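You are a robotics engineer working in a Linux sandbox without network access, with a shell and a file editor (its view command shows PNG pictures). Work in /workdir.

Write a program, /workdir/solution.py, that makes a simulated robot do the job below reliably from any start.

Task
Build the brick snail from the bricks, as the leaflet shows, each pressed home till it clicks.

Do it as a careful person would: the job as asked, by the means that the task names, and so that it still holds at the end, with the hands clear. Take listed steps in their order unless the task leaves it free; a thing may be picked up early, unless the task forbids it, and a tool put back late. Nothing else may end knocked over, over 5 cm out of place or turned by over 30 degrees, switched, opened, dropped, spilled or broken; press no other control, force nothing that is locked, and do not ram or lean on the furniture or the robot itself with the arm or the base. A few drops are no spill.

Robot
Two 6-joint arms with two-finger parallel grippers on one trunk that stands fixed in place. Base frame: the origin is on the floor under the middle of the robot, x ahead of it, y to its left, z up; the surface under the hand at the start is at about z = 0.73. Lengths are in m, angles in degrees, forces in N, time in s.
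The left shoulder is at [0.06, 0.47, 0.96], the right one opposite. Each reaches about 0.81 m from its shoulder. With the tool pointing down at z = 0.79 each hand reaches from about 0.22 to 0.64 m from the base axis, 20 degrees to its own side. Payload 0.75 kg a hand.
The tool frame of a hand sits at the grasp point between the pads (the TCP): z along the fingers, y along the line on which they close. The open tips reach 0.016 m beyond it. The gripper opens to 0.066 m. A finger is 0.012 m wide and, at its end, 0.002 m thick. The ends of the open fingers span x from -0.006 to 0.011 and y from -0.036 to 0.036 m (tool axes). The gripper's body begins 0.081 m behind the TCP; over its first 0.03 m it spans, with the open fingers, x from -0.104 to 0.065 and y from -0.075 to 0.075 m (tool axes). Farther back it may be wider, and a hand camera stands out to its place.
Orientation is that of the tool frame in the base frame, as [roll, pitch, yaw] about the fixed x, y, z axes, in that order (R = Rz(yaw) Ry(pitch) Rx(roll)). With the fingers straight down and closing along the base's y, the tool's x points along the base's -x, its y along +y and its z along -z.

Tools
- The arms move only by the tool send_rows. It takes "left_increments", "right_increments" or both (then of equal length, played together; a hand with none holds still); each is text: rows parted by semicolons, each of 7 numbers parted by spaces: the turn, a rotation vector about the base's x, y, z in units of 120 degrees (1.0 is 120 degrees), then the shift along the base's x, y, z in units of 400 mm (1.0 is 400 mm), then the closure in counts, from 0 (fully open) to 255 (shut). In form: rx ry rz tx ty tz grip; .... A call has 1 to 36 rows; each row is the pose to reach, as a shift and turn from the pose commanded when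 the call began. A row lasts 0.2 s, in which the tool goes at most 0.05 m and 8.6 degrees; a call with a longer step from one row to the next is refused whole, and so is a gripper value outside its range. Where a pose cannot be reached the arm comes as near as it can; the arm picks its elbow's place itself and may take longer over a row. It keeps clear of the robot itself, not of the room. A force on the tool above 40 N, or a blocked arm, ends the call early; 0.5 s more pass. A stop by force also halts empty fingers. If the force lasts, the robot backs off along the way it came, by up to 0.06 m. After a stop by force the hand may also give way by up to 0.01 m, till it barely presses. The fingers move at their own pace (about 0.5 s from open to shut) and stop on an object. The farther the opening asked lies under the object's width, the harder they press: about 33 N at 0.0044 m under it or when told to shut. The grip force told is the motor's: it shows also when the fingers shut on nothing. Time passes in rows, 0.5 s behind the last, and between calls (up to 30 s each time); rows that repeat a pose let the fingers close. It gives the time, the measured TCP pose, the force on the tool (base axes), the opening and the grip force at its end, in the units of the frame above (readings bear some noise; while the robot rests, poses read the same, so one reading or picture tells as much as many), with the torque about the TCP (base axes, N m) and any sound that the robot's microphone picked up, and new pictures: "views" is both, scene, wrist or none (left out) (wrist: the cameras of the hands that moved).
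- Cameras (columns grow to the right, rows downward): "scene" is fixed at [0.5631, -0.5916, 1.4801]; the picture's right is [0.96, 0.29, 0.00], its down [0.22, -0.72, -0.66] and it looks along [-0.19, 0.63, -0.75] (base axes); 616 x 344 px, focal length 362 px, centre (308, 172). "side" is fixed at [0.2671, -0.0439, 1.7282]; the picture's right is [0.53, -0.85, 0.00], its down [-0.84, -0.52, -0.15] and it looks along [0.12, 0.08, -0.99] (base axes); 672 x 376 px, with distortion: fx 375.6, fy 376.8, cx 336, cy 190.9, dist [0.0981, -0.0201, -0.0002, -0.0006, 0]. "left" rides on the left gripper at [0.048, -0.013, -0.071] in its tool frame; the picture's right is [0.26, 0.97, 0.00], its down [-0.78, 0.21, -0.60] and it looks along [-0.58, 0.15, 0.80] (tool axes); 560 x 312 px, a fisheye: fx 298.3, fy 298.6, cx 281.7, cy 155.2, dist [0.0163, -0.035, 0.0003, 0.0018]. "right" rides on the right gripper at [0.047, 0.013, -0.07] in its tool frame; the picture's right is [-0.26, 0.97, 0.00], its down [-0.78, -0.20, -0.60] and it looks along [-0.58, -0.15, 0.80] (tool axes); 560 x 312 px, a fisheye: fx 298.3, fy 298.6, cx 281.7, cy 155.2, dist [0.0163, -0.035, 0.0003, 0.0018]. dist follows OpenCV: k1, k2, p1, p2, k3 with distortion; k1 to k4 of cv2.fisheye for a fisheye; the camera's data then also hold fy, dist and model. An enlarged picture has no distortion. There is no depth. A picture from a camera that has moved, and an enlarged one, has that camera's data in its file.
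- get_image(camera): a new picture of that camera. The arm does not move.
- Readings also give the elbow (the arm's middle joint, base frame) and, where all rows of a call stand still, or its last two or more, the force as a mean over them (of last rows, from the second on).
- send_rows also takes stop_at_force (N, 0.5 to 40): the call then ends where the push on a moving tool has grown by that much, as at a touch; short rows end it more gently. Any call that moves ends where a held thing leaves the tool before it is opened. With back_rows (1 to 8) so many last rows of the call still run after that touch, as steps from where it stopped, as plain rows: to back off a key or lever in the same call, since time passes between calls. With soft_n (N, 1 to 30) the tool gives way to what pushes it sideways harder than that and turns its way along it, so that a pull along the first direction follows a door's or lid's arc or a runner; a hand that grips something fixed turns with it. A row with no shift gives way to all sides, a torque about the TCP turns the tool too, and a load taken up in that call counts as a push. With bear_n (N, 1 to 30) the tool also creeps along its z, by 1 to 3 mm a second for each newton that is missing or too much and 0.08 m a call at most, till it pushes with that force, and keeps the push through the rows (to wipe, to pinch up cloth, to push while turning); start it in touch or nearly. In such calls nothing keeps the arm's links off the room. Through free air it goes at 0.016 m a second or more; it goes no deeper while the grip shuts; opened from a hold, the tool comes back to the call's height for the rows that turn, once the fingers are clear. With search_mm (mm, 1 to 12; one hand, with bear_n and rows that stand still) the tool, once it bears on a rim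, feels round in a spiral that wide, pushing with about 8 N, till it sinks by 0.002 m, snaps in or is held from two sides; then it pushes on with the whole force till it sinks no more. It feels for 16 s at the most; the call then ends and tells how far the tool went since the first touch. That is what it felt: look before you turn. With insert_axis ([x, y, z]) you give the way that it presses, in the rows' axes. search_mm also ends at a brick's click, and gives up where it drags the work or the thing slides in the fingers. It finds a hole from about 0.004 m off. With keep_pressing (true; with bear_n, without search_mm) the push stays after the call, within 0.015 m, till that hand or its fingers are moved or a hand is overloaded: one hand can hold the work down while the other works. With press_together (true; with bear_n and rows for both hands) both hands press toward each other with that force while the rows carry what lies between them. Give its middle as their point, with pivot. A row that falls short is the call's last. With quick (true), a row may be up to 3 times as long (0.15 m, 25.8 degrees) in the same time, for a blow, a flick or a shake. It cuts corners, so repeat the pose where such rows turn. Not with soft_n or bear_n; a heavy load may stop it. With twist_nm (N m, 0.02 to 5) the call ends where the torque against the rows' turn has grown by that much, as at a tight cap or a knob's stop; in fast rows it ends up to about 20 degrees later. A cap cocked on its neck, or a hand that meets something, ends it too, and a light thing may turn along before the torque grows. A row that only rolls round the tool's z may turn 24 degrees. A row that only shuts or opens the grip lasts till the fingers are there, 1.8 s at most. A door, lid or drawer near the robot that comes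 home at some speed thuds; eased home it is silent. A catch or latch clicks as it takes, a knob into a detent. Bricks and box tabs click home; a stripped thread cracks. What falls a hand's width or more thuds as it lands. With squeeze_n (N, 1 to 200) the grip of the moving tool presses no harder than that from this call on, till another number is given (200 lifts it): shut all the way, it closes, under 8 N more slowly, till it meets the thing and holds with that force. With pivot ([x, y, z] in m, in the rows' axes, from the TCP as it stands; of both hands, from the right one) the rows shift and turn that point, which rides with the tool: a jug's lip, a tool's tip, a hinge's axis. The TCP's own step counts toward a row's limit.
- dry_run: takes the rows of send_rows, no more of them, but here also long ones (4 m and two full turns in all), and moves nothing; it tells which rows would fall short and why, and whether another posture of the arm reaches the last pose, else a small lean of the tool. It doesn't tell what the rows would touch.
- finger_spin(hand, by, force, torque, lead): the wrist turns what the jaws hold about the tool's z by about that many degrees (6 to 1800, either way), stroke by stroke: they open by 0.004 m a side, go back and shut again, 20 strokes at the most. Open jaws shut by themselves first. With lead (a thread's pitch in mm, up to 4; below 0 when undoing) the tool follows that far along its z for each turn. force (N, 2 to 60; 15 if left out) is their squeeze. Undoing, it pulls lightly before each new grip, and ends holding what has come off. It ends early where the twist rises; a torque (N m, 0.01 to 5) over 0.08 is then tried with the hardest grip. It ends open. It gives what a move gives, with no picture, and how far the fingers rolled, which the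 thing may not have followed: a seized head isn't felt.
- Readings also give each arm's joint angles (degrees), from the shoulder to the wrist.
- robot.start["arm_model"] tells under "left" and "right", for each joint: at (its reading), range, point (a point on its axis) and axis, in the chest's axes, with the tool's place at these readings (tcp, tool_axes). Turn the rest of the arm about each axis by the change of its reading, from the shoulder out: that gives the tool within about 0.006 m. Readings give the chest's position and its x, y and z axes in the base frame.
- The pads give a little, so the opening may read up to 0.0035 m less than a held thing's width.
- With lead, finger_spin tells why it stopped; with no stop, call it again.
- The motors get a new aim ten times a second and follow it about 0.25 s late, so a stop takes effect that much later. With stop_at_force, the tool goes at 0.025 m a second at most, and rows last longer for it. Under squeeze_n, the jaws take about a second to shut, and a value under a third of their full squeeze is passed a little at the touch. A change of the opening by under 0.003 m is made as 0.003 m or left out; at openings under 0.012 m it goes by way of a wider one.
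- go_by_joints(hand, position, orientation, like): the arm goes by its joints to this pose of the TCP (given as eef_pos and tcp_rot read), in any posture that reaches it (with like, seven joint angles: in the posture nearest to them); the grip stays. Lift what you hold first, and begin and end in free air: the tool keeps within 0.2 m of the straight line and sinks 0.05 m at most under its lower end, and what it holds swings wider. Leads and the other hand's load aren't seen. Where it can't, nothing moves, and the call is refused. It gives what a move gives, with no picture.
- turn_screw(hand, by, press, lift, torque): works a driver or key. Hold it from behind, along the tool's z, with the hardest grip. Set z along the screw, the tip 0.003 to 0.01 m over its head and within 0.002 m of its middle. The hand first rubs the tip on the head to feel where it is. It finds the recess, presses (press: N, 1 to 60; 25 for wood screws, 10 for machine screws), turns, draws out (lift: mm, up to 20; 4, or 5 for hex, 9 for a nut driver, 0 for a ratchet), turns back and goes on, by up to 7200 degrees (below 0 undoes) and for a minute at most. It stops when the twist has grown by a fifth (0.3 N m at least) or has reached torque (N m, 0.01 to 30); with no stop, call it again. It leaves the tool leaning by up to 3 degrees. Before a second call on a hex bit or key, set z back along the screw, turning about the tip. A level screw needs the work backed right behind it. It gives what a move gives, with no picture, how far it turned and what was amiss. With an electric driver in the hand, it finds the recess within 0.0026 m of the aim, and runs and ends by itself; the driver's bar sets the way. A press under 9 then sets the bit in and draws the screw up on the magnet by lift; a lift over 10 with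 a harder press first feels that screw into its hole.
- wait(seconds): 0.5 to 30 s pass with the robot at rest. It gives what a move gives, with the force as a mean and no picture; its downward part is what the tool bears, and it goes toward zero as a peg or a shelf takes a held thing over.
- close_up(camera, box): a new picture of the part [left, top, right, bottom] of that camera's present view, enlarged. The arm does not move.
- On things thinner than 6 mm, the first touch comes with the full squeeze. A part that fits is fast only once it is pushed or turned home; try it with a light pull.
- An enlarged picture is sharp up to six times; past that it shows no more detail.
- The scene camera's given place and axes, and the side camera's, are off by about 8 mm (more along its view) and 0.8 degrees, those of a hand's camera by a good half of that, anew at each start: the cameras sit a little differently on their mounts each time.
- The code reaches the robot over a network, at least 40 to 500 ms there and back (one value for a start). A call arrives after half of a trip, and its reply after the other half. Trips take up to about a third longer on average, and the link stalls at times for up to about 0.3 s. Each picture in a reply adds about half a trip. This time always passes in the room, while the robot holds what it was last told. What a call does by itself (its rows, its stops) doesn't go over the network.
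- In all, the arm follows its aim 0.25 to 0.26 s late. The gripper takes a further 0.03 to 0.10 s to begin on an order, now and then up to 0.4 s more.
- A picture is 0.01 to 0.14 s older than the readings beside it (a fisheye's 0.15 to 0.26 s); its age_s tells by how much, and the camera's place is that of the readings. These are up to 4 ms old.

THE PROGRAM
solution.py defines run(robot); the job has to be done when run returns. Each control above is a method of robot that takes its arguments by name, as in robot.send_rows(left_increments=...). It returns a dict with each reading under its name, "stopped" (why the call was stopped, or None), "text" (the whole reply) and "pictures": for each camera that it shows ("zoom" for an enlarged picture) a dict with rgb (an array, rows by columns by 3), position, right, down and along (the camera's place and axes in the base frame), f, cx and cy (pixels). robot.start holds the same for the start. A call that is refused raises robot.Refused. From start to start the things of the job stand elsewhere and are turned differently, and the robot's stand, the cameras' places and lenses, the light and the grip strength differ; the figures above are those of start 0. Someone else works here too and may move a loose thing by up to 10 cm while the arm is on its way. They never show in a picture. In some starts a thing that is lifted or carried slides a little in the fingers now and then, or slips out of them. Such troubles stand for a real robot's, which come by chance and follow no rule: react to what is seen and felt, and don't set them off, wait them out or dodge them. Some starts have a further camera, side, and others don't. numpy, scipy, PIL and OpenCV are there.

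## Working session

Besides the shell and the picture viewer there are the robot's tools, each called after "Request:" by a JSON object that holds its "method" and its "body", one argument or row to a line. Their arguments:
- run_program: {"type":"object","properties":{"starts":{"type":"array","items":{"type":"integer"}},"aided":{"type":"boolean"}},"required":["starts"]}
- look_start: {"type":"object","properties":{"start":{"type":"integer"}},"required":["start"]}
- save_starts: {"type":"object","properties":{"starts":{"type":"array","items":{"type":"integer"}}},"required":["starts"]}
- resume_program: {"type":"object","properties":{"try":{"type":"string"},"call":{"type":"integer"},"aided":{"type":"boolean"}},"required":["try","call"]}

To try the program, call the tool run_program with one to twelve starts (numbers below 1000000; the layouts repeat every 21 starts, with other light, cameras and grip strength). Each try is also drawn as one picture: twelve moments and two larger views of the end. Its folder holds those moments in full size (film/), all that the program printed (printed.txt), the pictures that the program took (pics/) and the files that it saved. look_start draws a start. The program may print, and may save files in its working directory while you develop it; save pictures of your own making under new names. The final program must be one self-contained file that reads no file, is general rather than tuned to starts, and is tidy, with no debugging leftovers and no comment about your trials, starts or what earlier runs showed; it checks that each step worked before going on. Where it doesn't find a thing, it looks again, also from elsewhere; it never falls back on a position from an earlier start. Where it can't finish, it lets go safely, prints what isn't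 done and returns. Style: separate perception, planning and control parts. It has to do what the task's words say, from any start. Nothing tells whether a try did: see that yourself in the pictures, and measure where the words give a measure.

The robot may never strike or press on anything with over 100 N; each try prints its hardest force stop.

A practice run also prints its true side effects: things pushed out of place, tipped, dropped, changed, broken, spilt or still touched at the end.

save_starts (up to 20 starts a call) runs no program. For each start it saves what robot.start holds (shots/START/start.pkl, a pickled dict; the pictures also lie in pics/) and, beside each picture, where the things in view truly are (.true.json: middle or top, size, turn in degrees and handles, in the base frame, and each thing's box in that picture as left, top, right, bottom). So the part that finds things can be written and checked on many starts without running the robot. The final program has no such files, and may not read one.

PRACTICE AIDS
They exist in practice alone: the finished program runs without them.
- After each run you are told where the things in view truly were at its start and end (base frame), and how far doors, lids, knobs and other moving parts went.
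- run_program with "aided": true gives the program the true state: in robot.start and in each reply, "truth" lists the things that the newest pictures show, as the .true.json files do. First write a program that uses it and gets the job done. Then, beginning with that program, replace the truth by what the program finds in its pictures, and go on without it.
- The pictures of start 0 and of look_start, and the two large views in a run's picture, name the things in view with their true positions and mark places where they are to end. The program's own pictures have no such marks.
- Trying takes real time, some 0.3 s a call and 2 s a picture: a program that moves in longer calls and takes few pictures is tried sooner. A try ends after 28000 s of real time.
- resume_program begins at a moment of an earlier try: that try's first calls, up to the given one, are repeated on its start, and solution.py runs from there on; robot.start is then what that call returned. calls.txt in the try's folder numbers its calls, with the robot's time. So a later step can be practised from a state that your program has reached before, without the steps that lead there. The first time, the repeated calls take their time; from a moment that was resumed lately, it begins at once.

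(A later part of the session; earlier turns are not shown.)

```bash
cd /workdir && cat src/k_job.py
```

```text
# ======================================================================================
# Control: the job.
# ======================================================================================

TRIES_PER_BRICK = 6


class Unfinished(Exception):
    """The job cannot go on."""


class Job:
    def __init__(self, robot):
        self.robot, self.layout = robot, Layout()
        self.hands = [Hand(robot, side, self.layout) for side in ("left", "right")]
        self.chains = [hand.chain for hand in self.hands]
        pictures = robot.start["pictures"]
        self.zooms = {camera: zoom_boxes(View(pictures[camera])) for camera in ("side", "scene") if camera in pictures}
        self.builder = None
        self.unsure = set()

    def use(self, chain):
        """Takes the other arm out of the way and returns the hand of this one, ready for work."""
        hand, other = sorted(self.hands, key=lambda hand: hand.chain is not chain)
        if other.miss(other.parked) > 0.03:
            other.stand_by()
        if hand.miss(hand.parked) < 0.03:
            hand.stand_by()
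        if not hand.has_bearings:
            hand.take_bearings()
        return hand

    def overviews(self):
        """Views from above: first those of the fixed cameras, then those of the hands from several places."""
        for hand in self.hands:
            hand.park()
        for camera, boxes in self.zooms.items():
            yield from_above([View(self.robot.close_up(camera=camera, box=box)["pictures"]["zoom"]) for box in boxes])
        for hand in self.hands:
            hand.stand_by()
            hand.grip(FULL_OPENING)
            for lookout in hand.lookouts:
                hand.go(lookout)
                yield from_above([hand.look()])
            hand.park()

    def look_over(self):
        layout = self.layout
        census = survey(self.overviews(), layout.model(), layout.missing(), layout.doubted, layout.ground)
        if not census:
            raise Setback("the plate is not to be seen")
        layout.take_in(census)
        draw_plan(self) #D

    def relay(self, piece, keep_off=()):
        """Brings a brick a step nearer to lying where the building arm can take it."""
        plans = self.chains, self.builder, self.layout, piece, keep_off
        relay = plan_relay(*plans)
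        if relay:
            return self.carry(piece, relay, keep_off)
        graspable = any(grasp.cost < RISKY for chain in self.chains for grasp in grasps(chain, self.layout, piece))
        drag = None if graspable else plan_drag(self.chains, self.layout, piece)
        if drag:
            log('DRAG', piece, piece.pose[:2, 3], drag.move, 'lean', drag.tool[:2, 2]) #D
            self.use(drag.chain).drag(piece, drag.tool, drag.move)
            return self.look_over()
        way = plan_making_way(*plans)
        if not way:
            raise Setback(f"the {piece} cannot be taken where it lies")
        log('WAY') #D
        return self.relay(*way)

    def carry(self, piece, relay, keep_off):
        hand = self.use(relay.chain)
        log('RELAY', piece, piece.pose[:2, 3], hand.side, '%.2f' % relay.grasp.cost, relay.grasp.opening, 'lean', relay.grasp.tool[:2, 2]) #D
        if hand.pick_up(piece, relay.grasp):
            hand.put_down(self.free_pose(hand, keep_off, otherwise=relay.target))

    def free_pose(self, hand, keep_off=(), otherwise=None):
        """Where a hand best puts down the brick that it holds."""
        _, target = best_put_down(hand.chain, self.builder, self.layout, hand.load, inverse(hand.held),
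                                  hand.opening + 10 * MM, keep_off)
        log('  to', None if target is None else target[:2, 3]) #D
        return otherwise if target is None else target

    def prepare_site(self):
        """Sees to it that one arm reaches all places that are still empty."""
        layout = self.layout
        for _ in range(8):
            if self.builder and seat_margins(self.builder, layout.plate.pose, layout.missing()) > -10 * MM:
                return
            site = plan_site(self.chains, layout)
            if not site:
                raise Setback("the plate cannot be brought within reach")
            self.builder, layout.plate.pose, goal = site
            log('SITE', self.builder.shoulder, fmt(difference(goal, layout.plate.pose))) #D
            if goal is not layout.plate.pose:
                obstacles = in_the_way(layout, goal)
                if obstacles:
                    self.relay(obstacles[0], sweep(layout.plate.pose, goal))
                else:
                    self.use(self.builder).slide_plate(goal)

    def fetch(self, place):
        """Gets a brick for this place into the building hand."""
        layout = self.layout
        for _ in range(7):
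            pieces = [piece for piece in layout.loose if piece.matches(place)]
            if not pieces:
                raise Setback(f"no loose {place} is to be seen")
            options = [(building_grasp(self.builder, layout, piece, place), piece) for piece in pieces]
            grasp, piece = min(options, key=lambda option: (option[0].cost if option[0] else np.inf,
                                                           apart(option[1].pose, shift(*self.builder.shoulder))))
            if grasp:
                hand = self.use(self.builder)
                log('PICK', piece, piece.pose[:2, 3], '%.2f' % grasp.cost, grasp.opening) #D
                if hand.pick_up(piece, grasp):
                    return hand
            else:
                self.relay(piece)
        raise Setback(f"the {place} cannot be brought within reach")

    def add(self, place):
        self.prepare_site()
        self.mend()
        hand = self.fetch(place)
        hand.set_brick(place)
        self.layout.built.append(place)
        self.unsure.add(place)
        self.make_fast(hand, place)

    def make_fast(self, hand, place):
        """Presses from above until the brick has clicked and is seen to be home."""
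        clicked = False
        for _ in range(4):
            clicked = clicked or "click" in hand.sounds
            self.mend()
            rise, = hand.inspect([place])
            if clicked and rise < HOME:
                return self.unsure.discard(place)
            if not clicked and rise == np.inf:
                self.unsure.discard(place)
                self.layout.built.remove(place)
                raise Setback(f"the {place} has not stayed on its place")
            hand.press_from_above(place)
            log('  TOP', hand.sounds) #D

    def mend(self):
        """If a brick was heard to come off its studs, presses on the model until it has clicked back."""
        if any(hand.popped for hand in self.hands):
            hand = self.use(self.builder)
            for place in topmost(self.layout):
                hand.press_from_above(place)
                log('  MEND', place, hand.sounds) #D
                if "click" in hand.sounds:
                    break
            for hand in self.hands:
                hand.popped = False

    def free_hands(self):
        """Puts down what a hand still holds, on a free spot or else where it came from."""
        for hand in self.hands:
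            if hand.load and hand.opening > 8 * MM and hand.load.kind is not PLATE:
                hand.go(raised(hand.tool, 15 * MM), pace=0.4)
                hand.put_down(self.free_pose(hand, otherwise=hand.load.pose))
            elif hand.load:
                hand.let_go()

    def build(self):
        tries, lost = dict.fromkeys(LEAFLET, 0), True
        while self.layout.missing():
            place = self.layout.missing()[0]
            tries[place] += 1
            if tries[place] > TRIES_PER_BRICK:
                raise Unfinished(f"the {place} could not be set")
            try:
                if lost:
                    self.free_hands()
                    self.look_over()
                lost = False
                log('=====', place); checkpoint(self) #D
                self.add(place)
            except Setback as trouble:
                log('SETBACK', trouble) #D
                print(f"Setback with the {place}: {trouble}.")
                lost = True
        hand = self.use(self.builder)
        hand.press_from_above(HEAD, 18)
        log('FINAL', hand.sounds) #D

    def withdraw(self):
        for step in [self.free_hands] + [hand.stand_by for hand in self.hands]:
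            try:
                step()
            except Setback as trouble:
                print(f"Setback in withdrawing: {trouble}.")

    def report(self):
        for place in self.layout.missing():
            print(f"Not done: the {place} of layer {round(place.pose[2, 3] / BRICK_HEIGHT) + 1} is not set.")
        for place in self.unsure:
            print(f"Not sure: the {place} is set, but was not both heard and seen to go home.")
        if not self.layout.missing() and not self.unsure:
            print("The snail is built; every brick clicked and was seen in its place.")


def run(robot):
    job = Job(robot)
    try:
        job.build()
    except (Unfinished, Setback) as trouble:
        print(f"Stopped: {trouble}.")
    job.withdraw()
    job.report()
```

```bash
cd /workdir && cat src/a_geometry.py src/b_shapes.py src/c_tracking.py
```

```text
"""Builds the brick snail of the leaflet with two soft arms, guided by the hand cameras."""
import copy
import itertools
from collections import namedtuple
from contextlib import suppress
from dataclasses import dataclass
from functools import cached_property

import cv2
import numpy as np
from scipy.optimize import linear_sum_assignment
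from scipy.spatial import ConvexHull
from scipy.spatial.transform import Rotation

cv2.setNumThreads(1)

# ======================================================================================
# Geometry. Poses are 4x4 matrices; lengths are in metres, angles in radians.
# ======================================================================================

MM = 0.001
DEG = np.pi / 180
UP = np.array([0.0, 0.0, 1.0])
TABLE = 0.73


def pose(rotation=None, place=(0, 0, 0)):
    out = np.eye(4)
    if rotation is not None:
        out[:3, :3] = rotation
    out[:3, 3] = place
    return out


def turn(vector):
    return cv2.Rodrigues(np.array(vector, float))[0]


def turn_vector(rotation):
    return Rotation.from_matrix(rotation[:3, :3]).as_rotvec()


def shift(x=0.0, y=0.0, z=0.0):
    return pose(None, (x, y, z))


def flat_pose(x, y, z, yaw):
    return pose(turn(UP * yaw), (x, y, z))


def levelled(frame, z=TABLE):
    return flat_pose(frame[0, 3], frame[1, 3], z, yaw_of(frame))


def raised(frame, by):
    return shift(z=by) @ frame


def inverse(frame):
    rotation = frame[:3, :3].T
    return pose(rotation, -rotation @ frame[:3, 3])


def apply(frame, points):
    return np.asarray(points) @ frame[:3, :3].T + frame[:3, 3]


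def nudged(frame, step):
    """The frame after a shift and a turn about its own origin, both in the outer axes."""
    return pose(turn(step[3:]) @ frame[:3, :3], frame[:3, 3] + step[:3])


def difference(goal, frame):
    """The step for which nudged(frame, step) is goal."""
    return np.r_[goal[:3, 3] - frame[:3, 3], turn_vector(goal[:3, :3] @ frame[:3, :3].T)]


def yaw_of(frame):
    return np.arctan2(frame[1, 0] - frame[0, 1], frame[0, 0] + frame[1, 1])


def tilt_of(frame):
    return np.arccos(np.clip(frame[2, 2], -1, 1))


def apart(a, b):
    """The level distance between two poses."""
    return norm(a[:2, 3] - b[:2, 3])


def wrap(angle, period=2 * np.pi):
    return (angle + period / 2) % period - period / 2


def norm(vector):
    return float(np.linalg.norm(vector))


def unit(vectors):
    return vectors / (np.linalg.norm(vectors, axis=-1, keepdims=True) + 1e-12)


def covariance(across, upward, tilt, yaw):
    return np.diag(np.array([across, across, upward, tilt, tilt, yaw]) ** 2)


def box_corners(low, high):
    return np.array(list(itertools.product(*zip(low, high))), float)


# ======================================================================================
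# The parts. A part's frame is in the middle of its underside, x along it, z up.
# ======================================================================================

PITCH = 16 * MM
BRICK_HEIGHT = 19.2 * MM
PLATE_HEIGHT = 6.4 * MM
STUD_HEIGHT = 4.4 * MM
STUD_OUTER = 4.6 * MM
STUD_INNER = 2.95 * MM
SLOPE_LIP = 7.4 * MM
SEAM = 0.2 * MM
BEVEL = 0.15 * MM


class Shape:
    """A convex body with hollow studs on top, and points along the edges that show."""

    def __init__(self, corners, studs=(), spacing=2.5 * MM, rim_points=12):
        self.corners = np.array(corners, float)
        self.studs = np.array(studs, float).reshape(-1, 3)
        self.planes = self._planes()
        rows = self._body_edges(spacing) + self._stud_edges(rim_points)
        self.point, self.along, self.face_a, self.face_b, self.polarity = map(np.array, zip(*rows))
        self.on_stud = self.polarity != 0
        # Creases too blunt to show count only where they form the outline.
        self.sharp = self.on_stud | ((self.face_a * self.face_b).sum(1) < 0.8)

    def _planes(self):
        planes = []
        for plane in ConvexHull(self.corners).equations:
            if not any(np.allclose(plane, other, atol=1e-6) for other in planes):
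                planes.append(plane)
        return np.array(planes)

    def _body_edges(self, spacing):
        on_plane = np.abs(self.corners @ self.planes[:, :3].T + self.planes[:, 3]) < 1e-6
        rows = []
        for i, j in itertools.combinations(range(len(self.corners)), 2):
            faces = self.planes[on_plane[i] & on_plane[j], :3]
            if len(faces) == 2:
                start, span = self.corners[i], self.corners[j] - self.corners[i]
                count = max(1, round(norm(span) / spacing))
                rows += [(start + span * (k + 0.5) / count, unit(span), *faces, 0) for k in range(count)]
        return rows

    def _stud_edges(self, count):
        """A stud's rim is lighter than its hole and than the ground round it."""
        rows = []
        for stud, k in itertools.product(self.studs, range(count)):
            angle = 2 * np.pi * (k + 0.5) / count
            outward = np.array([np.cos(angle), np.sin(angle), 0])
            rows.append((stud + STUD_INNER * outward, np.cross(UP, outward), UP, UP, 1))
            rows.append((stud + STUD_OUTER * outward, np.cross(UP, outward), UP, UP, -1))
        return rows

    def facing(self, eye):
        """Which edge points face an eye at this place, given in the shape's frame."""
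        sight = eye - self.point
        a, b = (sight * self.face_a).sum(1) > 0, (sight * self.face_b).sum(1) > 0
        return np.where(self.sharp, a | b, a ^ b)

    def hides(self, eye, points, margin=0.0):
        """Which points lie behind the body as seen from the eye; all in the shape's frame."""
        gap = self.planes[:, :3] @ eye + self.planes[:, 3] - margin
        rate = (points - eye) @ self.planes[:, :3].T
        reach = -gap / np.where(np.abs(rate) < 1e-12, 1e-12, rate)
        enters = np.where(rate < 0, reach, 0).max(1)
        leaves = np.where(rate >= 0, reach, 1).min(1)
        return enters < np.minimum(leaves, 1)


class Kind(Shape):
    """One kind of part. Turned by a multiple of `symmetry` about z it looks the same."""

    def __init__(self, form, columns, rows=2, height=BRICK_HEIGHT):
        self.form, self.columns, self.height = form, columns, height
        self.half = np.array([columns, rows]) * PITCH / 2 - SEAM
        x, y = self.half
        grid = [(PITCH * (i - (columns - 1) / 2), PITCH * (j - (rows - 1) / 2), height + STUD_HEIGHT)
                for i in range(columns) for j in range(rows)]
        self.sockets = np.array(grid) * (1, 1, 0)
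        corners = box_corners((-x, -y, 0), (x, y, height))
        self.symmetry = np.pi / 2 if columns == rows else np.pi
        if form == "slope":
            outline = [(x, 0), (-x, 0), (-x, height), (0, height), (x, SLOPE_LIP)]
            corners = [(u, side, z) for u, z in outline for side in (-y, y)]
            grid = [stud for stud in grid if stud[0] < 0]
            self.symmetry = 2 * np.pi
        elif form == "round":
            angles = np.arange(20) * np.pi / 10
            corners = [((x - BEVEL) * np.cos(a), (x - BEVEL) * np.sin(a), z) for a in angles for z in (0, height)]
            self.symmetry = 0
        super().__init__(corners, grid, rim_points=8 if form == "plate" else 16)
        self.alone = [(self, np.eye(4))]

    def twins(self, steps=12):
        """The turns that leave the part looking the same."""
        return [flat_pose(0, 0, 0, yaw) for yaw in np.arange(0, 2 * np.pi - 1e-6, self.symmetry or 2 * np.pi / steps)]


PLATE = Kind("plate", 12, 6, PLATE_HEIGHT)
TWO, THREE, FOUR = Kind("brick", 2), Kind("brick", 3), Kind("brick", 4)
SLOPE = Kind("slope", 2)
ROUND = Kind("round", 1, 1)


@dataclass(eq=False)
class Piece:
    colour: str
    kind: Kind
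    pose: np.ndarray

    def matches(self, other):
        return self.colour == other.colour and self.kind is other.kind

    def __str__(self):
        size = "" if self.kind in (ROUND, PLATE) else f"2x{self.kind.columns} "
        return f"{self.colour} {size}{self.kind.form}"


def seat(colour, kind, layer, column, row=2.5, yaw=0.0):
    """A brick's place in the plate's frame; `column` is the first one that it covers."""
    x, y = (column + (kind.columns - 1) / 2 - 5.5) * PITCH, (row - 2.5) * PITCH
    return Piece(colour, kind, flat_pose(x, y, PLATE_HEIGHT + layer * BRICK_HEIGHT, yaw))


# The leaflet's steps 2 to 7, one to a line. Step 1 is the bare plate.
LEAFLET = [
    seat("yellow", FOUR, 0, 7), seat("yellow", FOUR, 0, 3), seat("yellow", SLOPE, 0, 1, yaw=np.pi),
    seat("red", THREE, 1, 2), seat("white", THREE, 1, 5), seat("yellow", TWO, 1, 9),
    seat("blue", FOUR, 2, 4), seat("white", TWO, 2, 2),
    seat("red", SLOPE, 3, 2, yaw=np.pi), seat("white", TWO, 3, 4), seat("red", SLOPE, 3, 6),
    seat("yellow", THREE, 2, 9),
    seat("black", ROUND, 3, 11, row=2), seat("black", ROUND, 3, 11, row=3),
]
HEAD = LEAFLET[11]


def footing(place):
    """The middle of the studs that a brick of the leaflet stands on, in the plate's frame."""
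    studs = np.concatenate([PLATE.studs] + [apply(other.pose, other.kind.studs) for other in LEAFLET])
    sockets = apply(place.pose, place.kind.sockets)
    filled = np.linalg.norm(sockets[:, None] + UP * STUD_HEIGHT - studs, axis=2).min(1) < 1 * MM
    return sockets[filled].mean(0)


# ======================================================================================
# Perception: fitting a known shape to the edges in a picture.
# ======================================================================================

GOOD_FIT = 0.56

Fit = namedtuple("Fit", "pose score stud_score count information")


class View:
    """An undistorted picture. `frame` is the camera's pose, as well as it is known.

    In glare a stud's rim need not be lighter than its ground; `glare` is how much such an edge counts.
    """

    def __init__(self, picture, glare=0.0):
        self.glare = glare
        self.rgb = np.ascontiguousarray(picture["rgb"][..., :3], np.uint8)
        self.focal = float(picture["f"])
        self.centre = np.array([picture["cx"], picture["cy"]]) - 0.5
        axes = np.array([picture["right"], picture["down"], picture["along"]], float).T
        self.frame = pose(Rotation.from_matrix(axes).as_matrix(), picture["position"])
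        self.size = np.array(self.rgb.shape[1::-1])
        self.blocked = np.zeros(self.rgb.shape[:2], np.uint8)

    @cached_property
    def log(self):
        return np.log(self.rgb.astype(np.float32) + 10)

    @cached_property
    def slopes(self):
        """The picture's gradients, as shares of the brightness round about."""
        level = cv2.GaussianBlur(self.rgb.astype(np.float32), (0, 0), 4) + 10
        return [slope / level for slope in gradients(self.rgb.astype(np.float32), 0.8)]

    def rays(self):
        """The matrix that turns a pixel (u, v, 1) into its direction in the base frame."""
        return self.frame[:3, :3] @ np.c_[np.eye(3, 2), np.r_[-self.centre, self.focal]]

    def project(self, points):
        """Pixels of points that are given in the camera's frame."""
        return points[..., :2] / np.maximum(points[..., 2:], 1e-4) * self.focal + self.centre

    def pixels(self, points):
        return self.project(apply(inverse(self.frame), points))

    def ground(self, pixels, height):
        """Where the rays through these pixels meet the level plane at this height."""
        flat = (np.asarray(pixels, float) - self.centre) / self.focal
        rays = np.concatenate([flat, np.ones_like(flat[..., :1])], -1) @ self.frame[:3, :3].T
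        return self.frame[:3, 3] + rays * (height - self.frame[2, 3]) / np.minimum(rays[..., 2:], -1e-3)

    def shows(self, pixels, border=3):
        inside = ((pixels > border) & (pixels < self.size - 1 - border)).all(-1)
        index = np.clip(np.rint(pixels), 0, self.size - 1).astype(int)
        return inside & (self.blocked[index[..., 1], index[..., 0]] == 0)

    def block(self, corners, grow=0):
        """Marks the outline of a convex body, given in the camera's frame, as out of sight."""
        outline = cv2.convexHull(np.clip(self.project(corners), -2e4, 2e4).astype(np.int32))
        cv2.fillConvexPoly(self.blocked, outline, 1)
        if grow:
            cv2.polylines(self.blocked, [outline], True, 1, 2 * grow)


def gradients(image, blur):
    soft = cv2.GaussianBlur(image, (0, 0), blur)
    return [cv2.Sobel(soft, cv2.CV_32F, *order, scale=0.125) for order in ((1, 0), (0, 1))]


def lookup(image, pixels):
    pixels = pixels.astype(np.float32)
    return cv2.remap(image, pixels[..., 0], pixels[..., 1], cv2.INTER_LINEAR, borderMode=cv2.BORDER_REPLICATE)


Edges = namedtuple("Edges", "point along polarity")


def edges_in_sight(view, bodies, frame, screens=()):
    """Edge points of a rigid group of (shape, pose) at `frame` in the camera's frame.

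    `screens` are further (shape, pose in the camera's frame) that may hide them.
    """
    placed = [(shape, frame @ place) for shape, place in bodies]
    found = []
    for k, ((shape, place), (_, seen)) in enumerate(zip(bodies, placed)):
        keep = np.flatnonzero(shape.facing(inverse(seen)[:3, 3]))
        points = apply(seen, shape.point[keep])
        free = view.shows(view.project(points)) & (points[:, 2] > 0.01)
        keep, points = keep[free], points[free]
        others = [(other, -0.3 * MM) for other in placed[:k] + placed[k + 1:]] + [(s, 1.5 * MM) for s in screens]
        for (other, at), margin in others:
            back = inverse(at)
            free = ~other.hides(back[:3, 3], apply(back, points), margin)
            keep, points = keep[free], points[free]
        found.append((apply(place, shape.point[keep]), shape.along[keep] @ place[:3, :3].T, shape.polarity[keep]))
    return Edges(*map(np.concatenate, zip(*found)))


def edge_normals(view, points, along):
    """Pixels of edge points and the unit normals there; on a stud's rim they point outward."""
    pixels = view.project(points)
    tangent = unit(view.project(points + 1e-4 * along) - pixels)
    return pixels, np.c_[-tangent[:, 1], tangent[:, 0]]


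def edge_candidates(view, pixels, normals, polarity, reach, count=4):
    """The strongest edges along each normal: their offsets in pixels and their weights."""
    steps = np.arange(-int(reach) - 2, int(reach) + 3)
    spots = pixels[:, None] + steps[None, :, None] * normals[:, None]
    gx, gy = (lookup(slope, spots) for slope in view.slopes)
    nx, ny = normals[:, 0, None, None], normals[:, 1, None, None]
    across, sideways = gx * nx + gy * ny, gy * nx - gx * ny
    size = np.sqrt((across ** 2).mean(2))
    strength = np.where(polarity[:, None] != 0, np.maximum(across.mean(2) * polarity[:, None], view.glare * size), size)
    clean = strength - 1.2 * np.sqrt((sideways ** 2).mean(2))
    before, at, after = strength[:, :-2], strength[:, 1:-1], strength[:, 2:]
    peak = np.where((at > before) & (at >= after), np.maximum(clean[:, 1:-1] - 0.004, 0), 0)
    offset = steps[1:-1] + 0.5 * (before - after) / np.minimum(before + after - 2 * at, -1e-6)
    best = np.argsort(-peak, axis=1)[:, :count]
    peak = np.take_along_axis(peak, best, 1)
    return np.where(peak > 0, np.take_along_axis(offset, best, 1), 0), peak / (peak + 0.03)


def edge_support(gaps, weights, width):
    """For each edge point, from 0 to 1: how clearly the picture has an edge there."""
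    return (np.sqrt(weights) * np.exp(-0.5 * (gaps / (1.5 * width)) ** 2)).max(1)


def spread(frame, across=30 * MM, upward=30 * MM, tilt=15 * DEG, yaw=30 * DEG):
    """Information matrix of a guess at `frame`, from how far it may be off in its own axes."""
    axes = np.kron(np.eye(2), frame[:3, :3])
    return axes @ np.diag(np.array([across, across, upward, tilt, tilt, yaw]) ** -2.0) @ axes.T


def refine(view, bodies, frame, slack=2 * MM, prior=None, screens=()):
    """Moves a rigid group, in the camera's frame, until its edges lie on those in the picture."""
    anchor, stiffness = prior or (frame, spread(frame))
    information = np.zeros((6, 6))
    edges = edges_in_sight(view, bodies, frame, screens)
    if len(edges.point) < 12:
        return Fit(frame, 0.0, 0.0, 0, information)
    scale = view.focal / np.median(apply(frame, edges.point)[:, 2])
    finest = max(0.7, 0.12 * MM * scale)
    for width in np.geomspace(max(slack * scale / 2, finest), finest, 4):
        pixels, normals = edge_normals(view, apply(frame, edges.point), edges.along @ frame[:3, :3].T)
        offsets, weights = edge_candidates(view, pixels, normals, edges.polarity, 2.5 * width + 1)
        for _ in range(4):
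            points = apply(frame, edges.point)
            gaps = offsets - ((view.project(points) - pixels) * normals).sum(1)[:, None]
            belief = weights * np.exp(-0.5 * (gaps / width) ** 2)
            share = belief / (belief.sum(1, keepdims=True) + 0.15)
            depth = points[:, 2:]
            pull = np.c_[normals, -(normals * points[:, :2]).sum(1, keepdims=True) / depth] * view.focal / depth
            jacobian = np.c_[pull, np.cross(points - frame[:3, 3], pull)] / (2 * width)
            information = jacobian.T @ (jacobian * share.sum(1, keepdims=True))
            push = jacobian.T @ (share * gaps).sum(1) / (2 * width) + stiffness @ difference(anchor, frame)
            frame = nudged(frame, np.linalg.solve(information + stiffness, push))
    support = edge_support(gaps, weights, finest)
    holes = edges.polarity > 0
    return Fit(frame, support.mean(), support[holes].mean() if holes.any() else 0.0, len(support), information)


def evidence(view, bodies, frame, screens=()):
    """How much the picture speaks for a group at exactly this pose in the camera's frame."""
    edges = edges_in_sight(view, bodies, frame, screens)
    if len(edges.point) < 12:
        return 0.0
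    points = apply(frame, edges.point)
    width = max(0.8, 0.15 * MM * view.focal / np.median(points[:, 2]))
    pixels, normals = edge_normals(view, points, edges.along @ frame[:3, :3].T)
    return (edge_support(*edge_candidates(view, pixels, normals, edges.polarity, 3 * width), width) - 0.38).sum()


def count_studs(view, bodies, frame, guess, screens=()):
    """A plate fits nearly as well some studs further on. Returns the one of these poses that fits best."""
    def merit(other):
        return evidence(view, bodies, other, screens) - apart(view.frame @ other, guess) / (4 * MM)

    while True:
        steps = itertools.product((-PITCH, 0, PITCH), repeat=2)
        best = max((frame @ shift(*step) for step in steps), key=merit)
        if np.allclose(best, frame):
            return frame
        frame = best


class Search:
    """Slides shapes over a top view of the picture round one spot, to find where their edges fit."""

    BINS = 16

    def __init__(self, view, spot, radius, extent, grain):
        self.view, self.spot, self.grain = view, np.array(spot, float), grain
        self.steps = int(radius / grain) + 1
        self.middle = self.steps + int(extent / grain) + 2
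        ticks = np.arange(-2 * self.middle, 2 * self.middle + 2) * grain / 2 - grain / 4
        grid = np.stack([*np.meshgrid(ticks, ticks), np.zeros((len(ticks),) * 2)], -1)
        pixels = view.pixels(grid + self.spot)
        top = cv2.resize(lookup(view.log, pixels), None, fx=0.5, fy=0.5, interpolation=cv2.INTER_AREA)
        self.maps = self._responses(top, view.shows(pixels[::2, ::2]))

    def _responses(self, top, valid):
        """For each direction: how much like a rim (signed) and like any edge each pixel is."""
        gx, gy = gradients(top, 0.6)
        maps = np.empty((2, self.BINS, *valid.shape), np.float32)
        for k in range(self.BINS // 2):
            cos, sin = np.float32([np.cos(2 * np.pi * k / self.BINS), np.sin(2 * np.pi * k / self.BINS)])
            across = gx * cos + gy * sin
            penalty = 0.7 * np.sqrt(((gy * cos - gx * sin) ** 2).mean(2)) + 0.004
            rise, size = across.mean(2), np.sqrt((across ** 2).mean(2))
            for slot, raw in (((1, k), rise), ((1, k + self.BINS // 2), -rise), ((0, k), size)):
                raw = np.maximum(np.maximum(raw, self.view.glare * size) - penalty, 0)
                maps[slot] = cv2.GaussianBlur(np.where(valid, raw / (raw + 0.05), np.float32(0.15)), (0, 0), 0.7)
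            maps[0, k + self.BINS // 2] = maps[0, k]
        return maps

    def best(self, bodies, frame, screens=(), most=260):
        """The best level shift of a group that is guessed at `frame` (base frame): score and pose."""
        view = self.view
        seen = inverse(view.frame) @ frame
        edges = edges_in_sight(view, bodies, seen, screens)
        if len(edges.point) < 12:
            return 0.0, frame
        pick = np.random.default_rng(0).permutation(len(edges.point))[:most]
        points, along, polarity = (field[pick] for field in edges)
        start, ahead = (view.ground(view.project(apply(seen, p)), self.spot[2]) for p in (points, points + 1e-4 * along))
        angle = np.arctan2(*(ahead - start)[:, 1::-1].T) - np.pi / 2 + np.pi * (polarity < 0)
        bins = np.rint(angle / (2 * np.pi) * self.BINS).astype(int) % self.BINS
        cells = np.rint((start - self.spot)[:, :2] / self.grain).astype(int) + self.middle - self.steps
        width = 2 * self.steps + 1
        total = np.zeros((width, width), np.float32)
        for (u, v), k, signed in zip(np.clip(cells, 0, 2 * (self.middle - self.steps)), bins, polarity != 0):
            total += self.maps[int(signed), k, v:v + width, u:u + width]
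        v, u = np.unravel_index(total.argmax(), total.shape)
        return total[v, u] / len(bins), shift((u - self.steps) * self.grain, (v - self.steps) * self.grain) @ frame
```

```bash
cd /workdir && cat src/d_hand_eye.py src/e_finding.py src/f_kinematics.py
```

```text
# ======================================================================================
# Perception: the hand in its own camera.
# ======================================================================================

FINGER_TIP = 16 * MM
FINGER_WEDGE = MM * np.array([(5.2, 0, 16), (-5.2, 0, 16), (-24.8, 5.3, -40), (-24.8, 26.1, -40), (16.2, 26.1, -40)])
FINGER_KNUCKLE = MM * np.array([(13.9 + 11.6 * np.cos(a), y, -52.2 + 11.6 * np.sin(a))
                                for a in np.arange(12) * np.pi / 6 for y in (4.4, 23.6)])
FINGER_ROOT = MM * box_corners((-25, 3, -58), (10, 27, -40))


def on_fingers(points, opening):
    """Points of one finger, placed on both, in the tool's frame."""
    return [(points + (0, opening / 2, 0)) * (1, side, 1) for side in (1, -1)]


def block_fingers(view, mount, opening):
    for part in (FINGER_WEDGE, FINGER_KNUCKLE, FINGER_ROOT):
        for corners in on_fingers(part, opening):
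            view.block(apply(inverse(mount), corners), grow=3)


def finger_outline(view, mount, opening):
    """Points on the outline of the finger ends (camera frame) and the outward normals in the picture."""
    points, normals = [], []
    for corners in on_fingers(FINGER_WEDGE, opening):
        corners = apply(inverse(mount), corners)
        pixels = view.project(corners)
        ring = ConvexHull(pixels).vertices
        for i, j in zip(ring, np.roll(ring, -1)):
            if min(i, j) < 2:
                i, j = sorted((i, j))
                normal = unit(pixels[j] - pixels[i])[::-1] * (1, -1)
                normal *= np.sign(normal @ (pixels[i] - pixels.mean(0)))
                for share in np.linspace(0.1, 0.9, 10) if j < 2 else np.linspace(0.02, 0.4, 20):
                    points.append(corners[i] + share * (corners[j] - corners[i]))
                    normals.append(normal)
    return np.array(points), np.array(normals)


def fit_mount(views, mount, opening):
    """The camera's true place on the hand, from the outline of the dark fingers, and how well the worse one fits.

    Of views from several places the brightest pixels are taken, so that dark things behind drop out.
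    """
    view = views[0]
    grey = np.max([other.rgb.mean(2) for other in views], axis=0).astype(np.float32)
    grey /= np.median(grey[:len(grey) // 2])
    for step, blur in ((2.5 * MM, 3.5), (0.6 * MM, 1.5), (0.15 * MM, 0.8)):
        points, normals = finger_outline(view, mount, opening)
        offsets = np.array(list(itertools.product(range(-9, 10), repeat=3))) * step
        pixels = view.project(points - offsets[:, None])
        gx, gy = (lookup(slope, pixels) for slope in gradients(grey, blur))
        rise = gx * normals[:, 0] + gy * normals[:, 1] - np.abs(gy * normals[:, 0] - gx * normals[:, 1])
        scores = rise / (np.abs(rise) + 0.1 / blur)
        best = scores.mean(1).argmax()
        mount = mount @ shift(*offsets[best])
    return mount, min(half.mean() for half in np.array_split(scores[best], 2))


def between_the_pads(seen, kind):
    """The pose in the tool's frame that a part takes when the pads shut on it."""
    if kind is PLATE:
        return seen
    if kind is ROUND:
        across = unit(np.array([0, 1, 0]) - seen[1, 2] * seen[:3, 2])
    else:
        across = max((sign * axis for axis in seen[:3, :3].T for sign in (1, -1)), key=lambda axis: axis[1])
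    middle = apply(seen, UP * kind.height / 2)
    return shift(middle[0], 0, middle[2]) @ pose(turn(np.cross(across, (0, 1, 0)))) @ shift(*-middle) @ seen


def fit_held(view, kind, mount, held, expected):
    """Fits a brick in the fingers. If it has slid, other places along the pads are tried."""
    def attempt(guess):
        start = inverse(mount) @ guess
        prior = start, spread(start, 3 * MM, 3 * MM, 3 * DEG, 3 * DEG)
        return refine(view, kind.alone, refine(view, kind.alone, start, 2.5 * MM, prior).pose, 0.7 * MM, prior)

    best = attempt(held)
    if best.score < max(expected, 0.5):
        slides = itertools.product((-6, -3, 0, 3, 6), (-3, 0, 3, 6), (-20, -10, 0, 10, 20))
        others = [attempt(pose(turn((0, tilt * DEG, 0)), (x * MM, 0, z * MM)) @ held) for x, z, tilt in slides]
        better = [fit for fit in others if fit.score > best.score + 0.04]
        best = max([best] + better, key=lambda fit: (fit.score - 0.3) * fit.count)
    return best


def offset_from(target, brick, kind):
    """How far the worst stud of a brick is off to the side of its target, and how high the brick stands."""
    relative = inverse(target) @ brick
    return np.linalg.norm((apply(relative, kind.sockets) - kind.sockets)[:, :2], axis=1).max(), relative[2, 3]


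def hangs_on(view, model, brick, target, screens):
    """Whether the plate has come up with a brick that was lifted off `target`; poses in the camera's frame."""
    tilts = [(0, 0, 0), (4, 0, 0), (-4, 0, 0), (0, 4, 0), (0, -4, 0)]
    guesses = [brick @ pose(turn(np.array(tilt) * DEG), -3 * MM * UP) @ inverse(target) for tilt in tilts]
    fit = max((refine(view, model, guess, 3 * MM, screens=screens) for guess in guesses), key=lambda fit: fit.score)
    log('    hang? %.2f' % fit.score, fmt(difference(inverse(fit.pose) @ brick, target))) #D
    return fit.score > 0.5 and norm(difference(brick, fit.pose @ target)[:3]) < 6 * MM


def misfit(view, model, plate, place):
    """How far a built brick stands above its place, with the plate at this pose in the camera's frame."""
    screens = [(kind, plate @ at) for kind, at in model if at is not place.pose]
    fits = []
    for rise in np.arange(0, 4.6, 1.5) * MM:
        guess = plate @ raised(place.pose, rise)
        prior = guess, spread(guess, 0.4 * MM, 2 * MM, 1.5 * DEG, 0.5 * DEG)
        fits.append(refine(view, place.kind.alone, guess, 0.8 * MM, prior, screens))
    fit = max(fits, key=lambda fit: fit.score)
    log('    misfit', place, '%.2f n%d' % (fit.score, fit.count), fmt(difference(inverse(plate) @ fit.pose, place.pose))) #D
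    return apply(inverse(plate @ place.pose) @ fit.pose, place.kind.sockets)[:, 2].max() if fit.score > 0.5 else np.inf


# ======================================================================================
# Perception: finding the plate, the bricks and the free table in a view from above.
# ======================================================================================

AREA_NEAR, AREA_FAR, AREA_SIDE = 0.14, 0.80, 0.53
GRAIN = 0.8 * MM
GLARE = 0.5
STUD_LEVEL = TABLE + BRICK_HEIGHT + STUD_HEIGHT

TINTS = dict(white=(0, 0, 0), black=(0, 0, 0), yellow=(0.54, 0.26, -0.8), red=(0.81, -0.35, -0.47), blue=(-0.65, -0.1, 0.75))

Sighting = namedtuple("Sighting", "kind pose tint score")
Census = namedtuple("Census", "plate loose ground")


def zoom_boxes(view):
    """Parts of a fixed camera's picture that cover the work area finely enough when enlarged."""
    grid = np.array(list(itertools.product(np.linspace(AREA_NEAR + 0.02, AREA_FAR - 0.02, 40),
                                           np.linspace(0.03 - AREA_SIDE, AREA_SIDE - 0.03, 60), [TABLE])))
    grid = grid[view.shows(view.pixels(grid), 0)]
    pixels, scales = view.pixels(grid), view.focal / np.linalg.norm(grid - view.frame[:3, 3], axis=1)
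    boxes = []
    while len(pixels):
        first = pixels[:, 1].argmin()
        size, margin = np.minimum(view.size * GRAIN * scales[first], view.size), 15 * MM * scales[first]
        band = pixels[:, 1] < pixels[first, 1] + size[1] - 2 * margin
        low = np.clip(np.array([pixels[band, 0].min(), pixels[first, 1]]) - margin, 0, view.size - size)
        high = low + size
        done = ((pixels >= np.where(low > 0, low + margin - 1, -1))
                & (pixels <= np.where(high < view.size - 0.5, high - margin, np.inf))).all(1)
        boxes.append([round(value) for value in (*low, *high)])
        pixels, scales = pixels[~done], scales[~done]
    return boxes


def from_above(views):
    """Joins views from one place into the picture that a camera there would take looking straight down."""
    eye = views[0].frame[:3, 3]
    size = round(2 * AREA_SIDE / GRAIN), round((AREA_FAR - AREA_NEAR) / GRAIN)
    top = View(dict(rgb=np.zeros((*size[::-1], 3)), position=eye, right=(0, -1, 0), down=(-1, 0, 0), along=-UP,
                    f=(eye[2] - TABLE) / GRAIN, cx=(AREA_SIDE - eye[1]) / GRAIN, cy=(AREA_FAR - eye[0]) / GRAIN), GLARE)
    total = np.zeros((*size[::-1], 4), np.float32)
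    for view in views:
        inside = np.pad(view.blocked[1:-1, 1:-1] == 0, 1).astype(np.uint8)
        weight = np.minimum(cv2.distanceTransform(inside, cv2.DIST_L2, 3), 25)[..., None]
        layers = np.concatenate([view.rgb * weight, weight], -1)
        total += cv2.warpPerspective(layers, np.linalg.inv(top.rays()) @ view.rays(), size)
    top.rgb = (total[..., :3] / np.maximum(total[..., 3:], 1e-3)).clip(0, 255).astype(np.uint8)
    top.blocked = cv2.dilate((total[..., 3] < 1).astype(np.uint8), np.ones((5, 5)))
    return top


def stud_spots(top):
    """Places in a view from above that look like a stud, the clearest first."""
    scale = top.focal / (top.frame[2, 3] - STUD_LEVEL)
    gx, gy = (slope.mean(2) for slope in top.slopes)
    response = np.zeros_like(gx)
    for angle in np.arange(16) * np.pi / 8:
        cos, sin = np.float32([np.cos(angle), np.sin(angle)])
        across, sideways = gx * cos + gy * sin, np.abs(gy * cos - gx * sin)
        for radius, sign in ((STUD_INNER, 1), (STUD_OUTER, -1)):
            clean = np.maximum(np.maximum(sign * across, -GLARE * sign * across) - 0.7 * sideways - 0.004, 0)
            back = np.float32([[1, 0, -radius * scale * cos], [0, 1, -radius * scale * sin]])
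            response += cv2.warpAffine(clean / (clean + 0.03), back, tuple(top.size)) / 32
    rows, columns = np.nonzero((response == cv2.dilate(response, np.ones((15, 15)))) & (response > 0.27) & (top.blocked == 0))
    order = np.argsort(-response[rows, columns])
    return top.ground(np.c_[columns, rows][order], STUD_LEVEL)


def fit_level(view, bodies, guess, slack):
    """Refines the pose of a group that lies level on the table; the guess is in the base frame."""
    seen = inverse(view.frame) @ guess
    prior = seen, spread(seen, 10 * MM, 8 * MM, 1 * DEG, 8 * DEG)
    return refine(view, bodies, refine(view, bodies, seen, slack, prior).pose, 1 * MM, prior)


def on_the_table(view, frame):
    """The pose on the table that looks most like this pose in the camera's frame."""
    found = view.frame @ frame
    return flat_pose(*view.ground(view.project(frame[:3, 3]), TABLE), yaw_of(found))


def mostly_seen(view, kind, frame):
    return view.shows(view.project(apply(frame, kind.point))).mean() > 0.7


def best_turn(search, kind, step):
    yaws = np.arange(0, kind.symmetry, step) if kind.symmetry else [0]
    return max((search.best(kind.alone, flat_pose(*search.spot[:2], TABLE, yaw)) for yaw in yaws), key=lambda found: found[0])


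def find_plate(top, spots, model):
    """Looks for the plate, with what is built on it, where studs are crowded. Returns its fit or None."""
    best = -np.inf, None
    for _ in range(3):
        close = np.linalg.norm(spots[:, None] - spots, axis=2) < 70 * MM
        if len(spots) == 0 or close.sum(1).max() < 12:
            break
        crowd = close[close.sum(1).argmax()]
        middle = np.r_[spots[crowd, :2].mean(0), TABLE + PLATE_HEIGHT + 2 * MM]
        _, guess = best_turn(Search(top, middle, 70 * MM, 0.13, 1.2 * MM), PLATE, 1.5 * DEG)
        seen = fit_level(top, PLATE.alone, guess, 3 * MM).pose
        for twin in PLATE.twins():
            fit = fit_level(top, model, top.frame @ count_studs(top, model, seen @ twin, guess), 1 * MM)
            weight = evidence(top, model, fit.pose)
            log('    plate? %.2f %.0f' % (fit.score, weight), (top.frame @ fit.pose)[:3, 3]) #D
            if fit.score > 0.36 and mostly_seen(top, PLATE, fit.pose) and weight > best[0]:
                best = weight, fit
        if best[1] is not None:
            break
        spots = spots[~crowd]
    return best[1]


def tint_of(view, kind, frame):
    """The hue of a brick at this pose in the camera's frame: a vector, of unit length unless the brick is pale."""
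    inner = (kind.corners - kind.corners.mean(0)) * 0.85 + kind.corners.mean(0)
    mask = np.zeros_like(view.blocked)
    cv2.fillConvexPoly(mask, cv2.convexHull(view.project(apply(frame, inner)).astype(np.int32)), 1)
    tints = view.log[mask > 0] - view.log[mask > 0].mean(1, keepdims=True)
    vivid = np.linalg.norm(tints, axis=1)
    tint = np.median(tints[vivid >= np.median(vivid)], axis=0)
    return tint / max(norm(tint), 0.6)


def find_brick(top, spot):
    """Tries every kind of brick round a spot. Returns the kind that fits best and its fit."""
    search = Search(top, spot - 2 * MM * UP, 27 * MM, 62 * MM, GRAIN)
    fits = [(kind, fit_level(top, kind.alone, best_turn(search, kind, 2.4 * MM / kind.half[0])[1], 2.5 * MM))
            for kind in (ROUND, TWO, SLOPE, THREE, FOUR)]
    return max(fits, key=lambda option: (option[1].score - 0.38) * option[1].count)


def find_parts(top, model):
    """Sightings of the plate and of the upright bricks. What is found is left out of the further search."""
    spots, found, unseen = stud_spots(top), [], top.blocked.copy()

    def note(kind, fit, bodies):
        found.append(Sighting(kind, on_the_table(top, fit.pose), tint_of(top, kind, fit.pose), fit.score))
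        for shape, place in bodies:
            top.block(apply(fit.pose @ place, np.r_[shape.corners, shape.studs]), grow=2)

    fit = find_plate(top, spots, model)
    if fit:
        note(PLATE, fit, model)
    for spot in spots[top.shows(top.pixels(spots))][:160]:
        for _ in range(2):
            if not top.shows(top.pixels(spot)):
                break
            kind, fit = find_brick(top, spot)
            find_parts.all.append((spot, kind, fit)) #D
            if fit.score < 0.53 or fit.stud_score < 0.4 or not mostly_seen(top, kind, fit.pose):
                break
            note(kind, fit, kind.alone)
    top.blocked = unseen
    return found
find_parts.all = [] #D


def merged(known, fresh):
    """Adds what only a further view shows, shifted by as much as the two views differ on the things round it."""
    gaps = np.array([[apart(a.pose, b.pose) + (a.kind is not b.kind or norm(a.tint - b.tint) > 0.6)
                      for b in fresh] for a in known]).reshape(len(known), len(fresh))
    pairs = [(known[i], fresh[j]) for i, j in zip(*linear_sum_assignment(np.minimum(gaps, 0.06))) if gaps[i, j] < 0.06]
    result = list(known)
    for sighting in fresh:
        if any(sighting is b for _, b in pairs):
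            continue
        if pairs:
            weights = [1 / (apart(b.pose, sighting.pose) ** 2 + 0.05 ** 2) ** 2 for _, b in pairs]
            offset = np.average([a.pose[:3, 3] - b.pose[:3, 3] for a, b in pairs], axis=0, weights=weights)
            sighting = sighting._replace(pose=shift(*offset) @ sighting.pose)
        rivals = [other for other in result if apart(other.pose, sighting.pose) < other.kind.half[1] + sighting.kind.half[1] - 6 * MM]
        if all(other.kind.half[0] < sighting.kind.half[0] for other in rivals):
            result = [other for other in result if not any(other is rival for rival in rivals)] + [sighting]
    return result


def among(frame, others):
    return any(apart(frame, other) < 20 * MM for other in others)


def allot(sightings, places, doubted):
    """Pairs sightings with the places that still need a brick. Those at doubted poses are the last choice."""
    def cost(sighting, place):
        if sighting.kind is not place.kind:
            return 9
        return norm(sighting.tint - TINTS[place.colour]) - sighting.score + 0.4 * among(sighting.pose, doubted)

    costs = np.array([[cost(sighting, place) for place in places] for sighting in sightings]).reshape(len(sightings), len(places))
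    return [Piece(places[j].colour, places[j].kind, sightings[i].pose)
            for i, j in zip(*linear_sum_assignment(np.minimum(costs, 0.3))) if costs[i, j] < 0.3]


class Ground:
    """A map of where the table is bare but for the parts, and of where something tall stands on it."""

    CELL = 5 * GRAIN
    TALL = TABLE + 0.085

    def __init__(self, top, sightings, earlier=None):
        ticks = np.arange(AREA_NEAR, AREA_FAR, self.CELL), np.arange(-AREA_SIDE, AREA_SIDE, self.CELL)
        self.grid = np.stack(np.broadcast_arrays(ticks[0][:, None], ticks[1], TABLE), -1)
        pixels = top.pixels(self.grid)
        slope = np.sqrt(sum((part ** 2).mean(2) for part in gradients(top.log, 1.5)))
        smooth = (lookup(cv2.dilate(slope, np.ones((5, 5))), pixels) < 0.024) & top.shows(pixels)
        labels = cv2.connectedComponents(self._grown(smooth, -8 * MM).astype(np.uint8), connectivity=4)[1]
        bare, parts = np.zeros_like(smooth), np.zeros_like(smooth)
        for sighting in sightings:
            gaps = level_gaps(self.grid, column_of(sighting.kind, sighting.pose))
            votes = np.bincount(labels[gaps < 40 * MM], minlength=2)[1:]
            bare |= (labels == votes.argmax() + 1) & (votes.max() > 0)
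            parts |= gaps < 22 * MM
        grey = cv2.GaussianBlur(top.log.mean(2), (0, 0), 2)
        dark = (grey < np.median(lookup(grey, pixels)[bare | parts]) - 0.45).astype(np.uint8) & (top.blocked == 0)
        strays = np.unique(labels[~self._hull(parts) | (lookup(dark, pixels) > 0)])
        bare = self._grown(self._grown(bare | (labels > 0) & ~np.isin(labels, strays), 14 * MM), -6 * MM)
        table = self._hull(bare)
        self.extent = self._grown(self._hull(parts), 60 * MM) | (earlier.extent if earlier else False)
        free = (bare | parts & table) & self.extent
        self._room = self._depth(free) - self._depth(~free)
        solid = (lookup(dark, pixels) & lookup(dark, top.pixels(self.grid + 70 * MM * UP))).astype(bool) & table & ~bare & ~parts
        self._gap = self._depth(~self._grown(self._grown(solid, -16 * MM), 46 * MM))

    def _depth(self, mask):
        """For each cell of a region: how far it is from the nearest cell outside."""
        return np.minimum(cv2.distanceTransform(mask.astype(np.uint8), cv2.DIST_L2, 5), 250) * self.CELL

    def _grown(self, mask, by):
        return self._depth(~mask) <= by if by > 0 else self._depth(mask) > -by

    @staticmethod
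    def _hull(mask):
        hull = np.zeros(mask.shape, np.uint8)
        if mask.any():
            cv2.fillConvexPoly(hull, cv2.convexHull(cv2.findNonZero(mask.astype(np.uint8))), 1)
        return hull > 0

    def _read(self, field, points):
        cells = np.rint((points[..., :2] - self.grid[0, 0, :2]) / self.CELL).astype(int).clip(0, np.array(field.shape) - 1)
        return field[cells[..., 0], cells[..., 1]]

    def room(self, points):
        """How far inside the bare table these points lie."""
        return self._read(self._room, points)

    def gap(self, points):
        """How far these points are from anything tall. Height above it counts as room."""
        return np.maximum(self._read(self._gap, points), 2 * (points[..., 2] - self.TALL))

    def spots(self, radius):
        spots = self.grid[::4, ::4].reshape(-1, 3)
        return spots[self.room(spots) > radius]


def survey(tops, model, places, doubted, ground):
    """Takes in views from above, one after the other, until the plate and a brick for each place are found."""
    sightings, views = [], []
    for top in tops:
        fresh = find_parts(top, model)
        views.append((len(fresh), top))
        sightings = merged(sightings, fresh)
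        plate = max((seen for seen in sightings if seen.kind is PLATE), key=lambda seen: seen.score, default=None)
        loose = allot(sightings, places, doubted)
        log('  SURVEY', len(fresh), len(sightings), len(loose), 'of', len(places), bool(plate), ['%.2f' % seen.score for seen in fresh]); draw_top(top, fresh) #D
        if plate and len(loose) == len(places) and not any(among(piece.pose, doubted) for piece in loose):
            break
    return plate and Census(plate.pose, loose, Ground(max(views, key=lambda view: view[0])[1], sightings, ground))


# ======================================================================================
# Planning: the arm's kinematics.
# ======================================================================================

class Chain:
    """One arm: waist, shoulder, elbow and a wrist of three axes that meet in a point.

    `bias` is what has to be added to the joints' readings to give their true angles, as far as known.
    """

    def __init__(self, model, chest):
        used = [k for k, axis in enumerate(model["axis"]) if norm(axis) > 0.5]
        self.used, self.bias = used, np.zeros(6)
        self.limits = np.array(model["range"])[used] * DEG
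        points = apply(chest, np.array(model["point"])[used])
        self.shoulder = points[1]
        self.hand = np.sign(model["axis"][0][2])
        self.upper = norm(points[2] - points[1])
        self.fore = norm(points[4] - points[2])
        self.tool = norm(apply(chest, model["tcp"]) - points[4])
        upper = points[2] - points[1]
        self.crook = np.arctan2(norm(upper[:2]), upper[2]) - model["at"][1] * DEG

    def links(self, q):
        """The elbow's place, the wrist's place and the tool's pose."""
        plane = turn(UP * self.hand * q[0])
        elbow = self.shoulder + self.upper * plane @ (np.sin(q[1] + self.crook), 0, np.cos(q[1] + self.crook))
        fore = plane @ turn((0, q[1] + q[2], 0))
        wrist = elbow + self.fore * fore[:, 2]
        axes = fore @ turn(UP * self.hand * q[3]) @ turn((0, q[4], 0)) @ turn(UP * self.hand * q[5])
        return elbow, wrist, pose(axes, wrist + self.tool * axes[:, 2])

    def forward(self, q):
        return self.links(q)[2]

    def stretch(self, frame):
        """How far the wrist is from the shoulder when the tool is at `frame`."""
        return norm(frame[:3, 3] - self.tool * frame[:3, 2] - self.shoulder)

    def solve(self, frame, near=None):
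        """The joint angles for a tool pose, elbow up. Out of reach, the arm is stretched toward it.

        The last joint is not sent the long way round from `near` for a pose just past its end.
        """
        reach = frame[:3, 3] - self.tool * frame[:3, 2] - self.shoulder
        span = norm(reach)
        bearing = np.arctan2(reach[1], reach[0])
        inner, bend = np.arccos(np.clip([
            (self.upper ** 2 + span ** 2 - self.fore ** 2) / (2 * self.upper * span),
            (span ** 2 - self.upper ** 2 - self.fore ** 2) / (2 * self.upper * self.fore)], -1, 1))
        lean = np.arctan2(norm(reach[:2]), reach[2]) - inner
        rest = (turn(UP * bearing) @ turn((0, lean + bend, 0))).T @ frame[:3, :3]
        q = np.array([self.hand * bearing, lean - self.crook, bend + self.crook,
                      self.hand * np.arctan2(rest[1, 2], rest[0, 2]), np.arccos(np.clip(rest[2, 2], -1, 1)),
                      self.hand * np.arctan2(rest[2, 1], -rest[2, 0])])
        if near is not None and abs(wrap(q[5] - near[5])) < 25 * DEG:
            q[5] = near[5] + wrap(q[5] - near[5])
        return q

    def steps(self, start, end):
        """Joint angles from `start` to `end`, kept inside their limits, each no more than a row from the last."""
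        end = np.clip(end, self.limits[:, 0] + DEG, self.limits[:, 1] - DEG)
        step = difference(self.forward(end), self.forward(start))
        if norm(step[:3]) < 0.048 and norm(step[3:]) < 8.3 * DEG and np.abs(end - start).max() < 20 * DEG:
            return [end]
        middle = (start + end) / 2
        return self.steps(start, middle) + self.steps(middle, end)

    def jacobian(self, q):
        here = self.forward(q)
        return np.array([difference(self.forward(q + 1e-4 * step), here) / 1e-4 for step in np.eye(6)]).T
```

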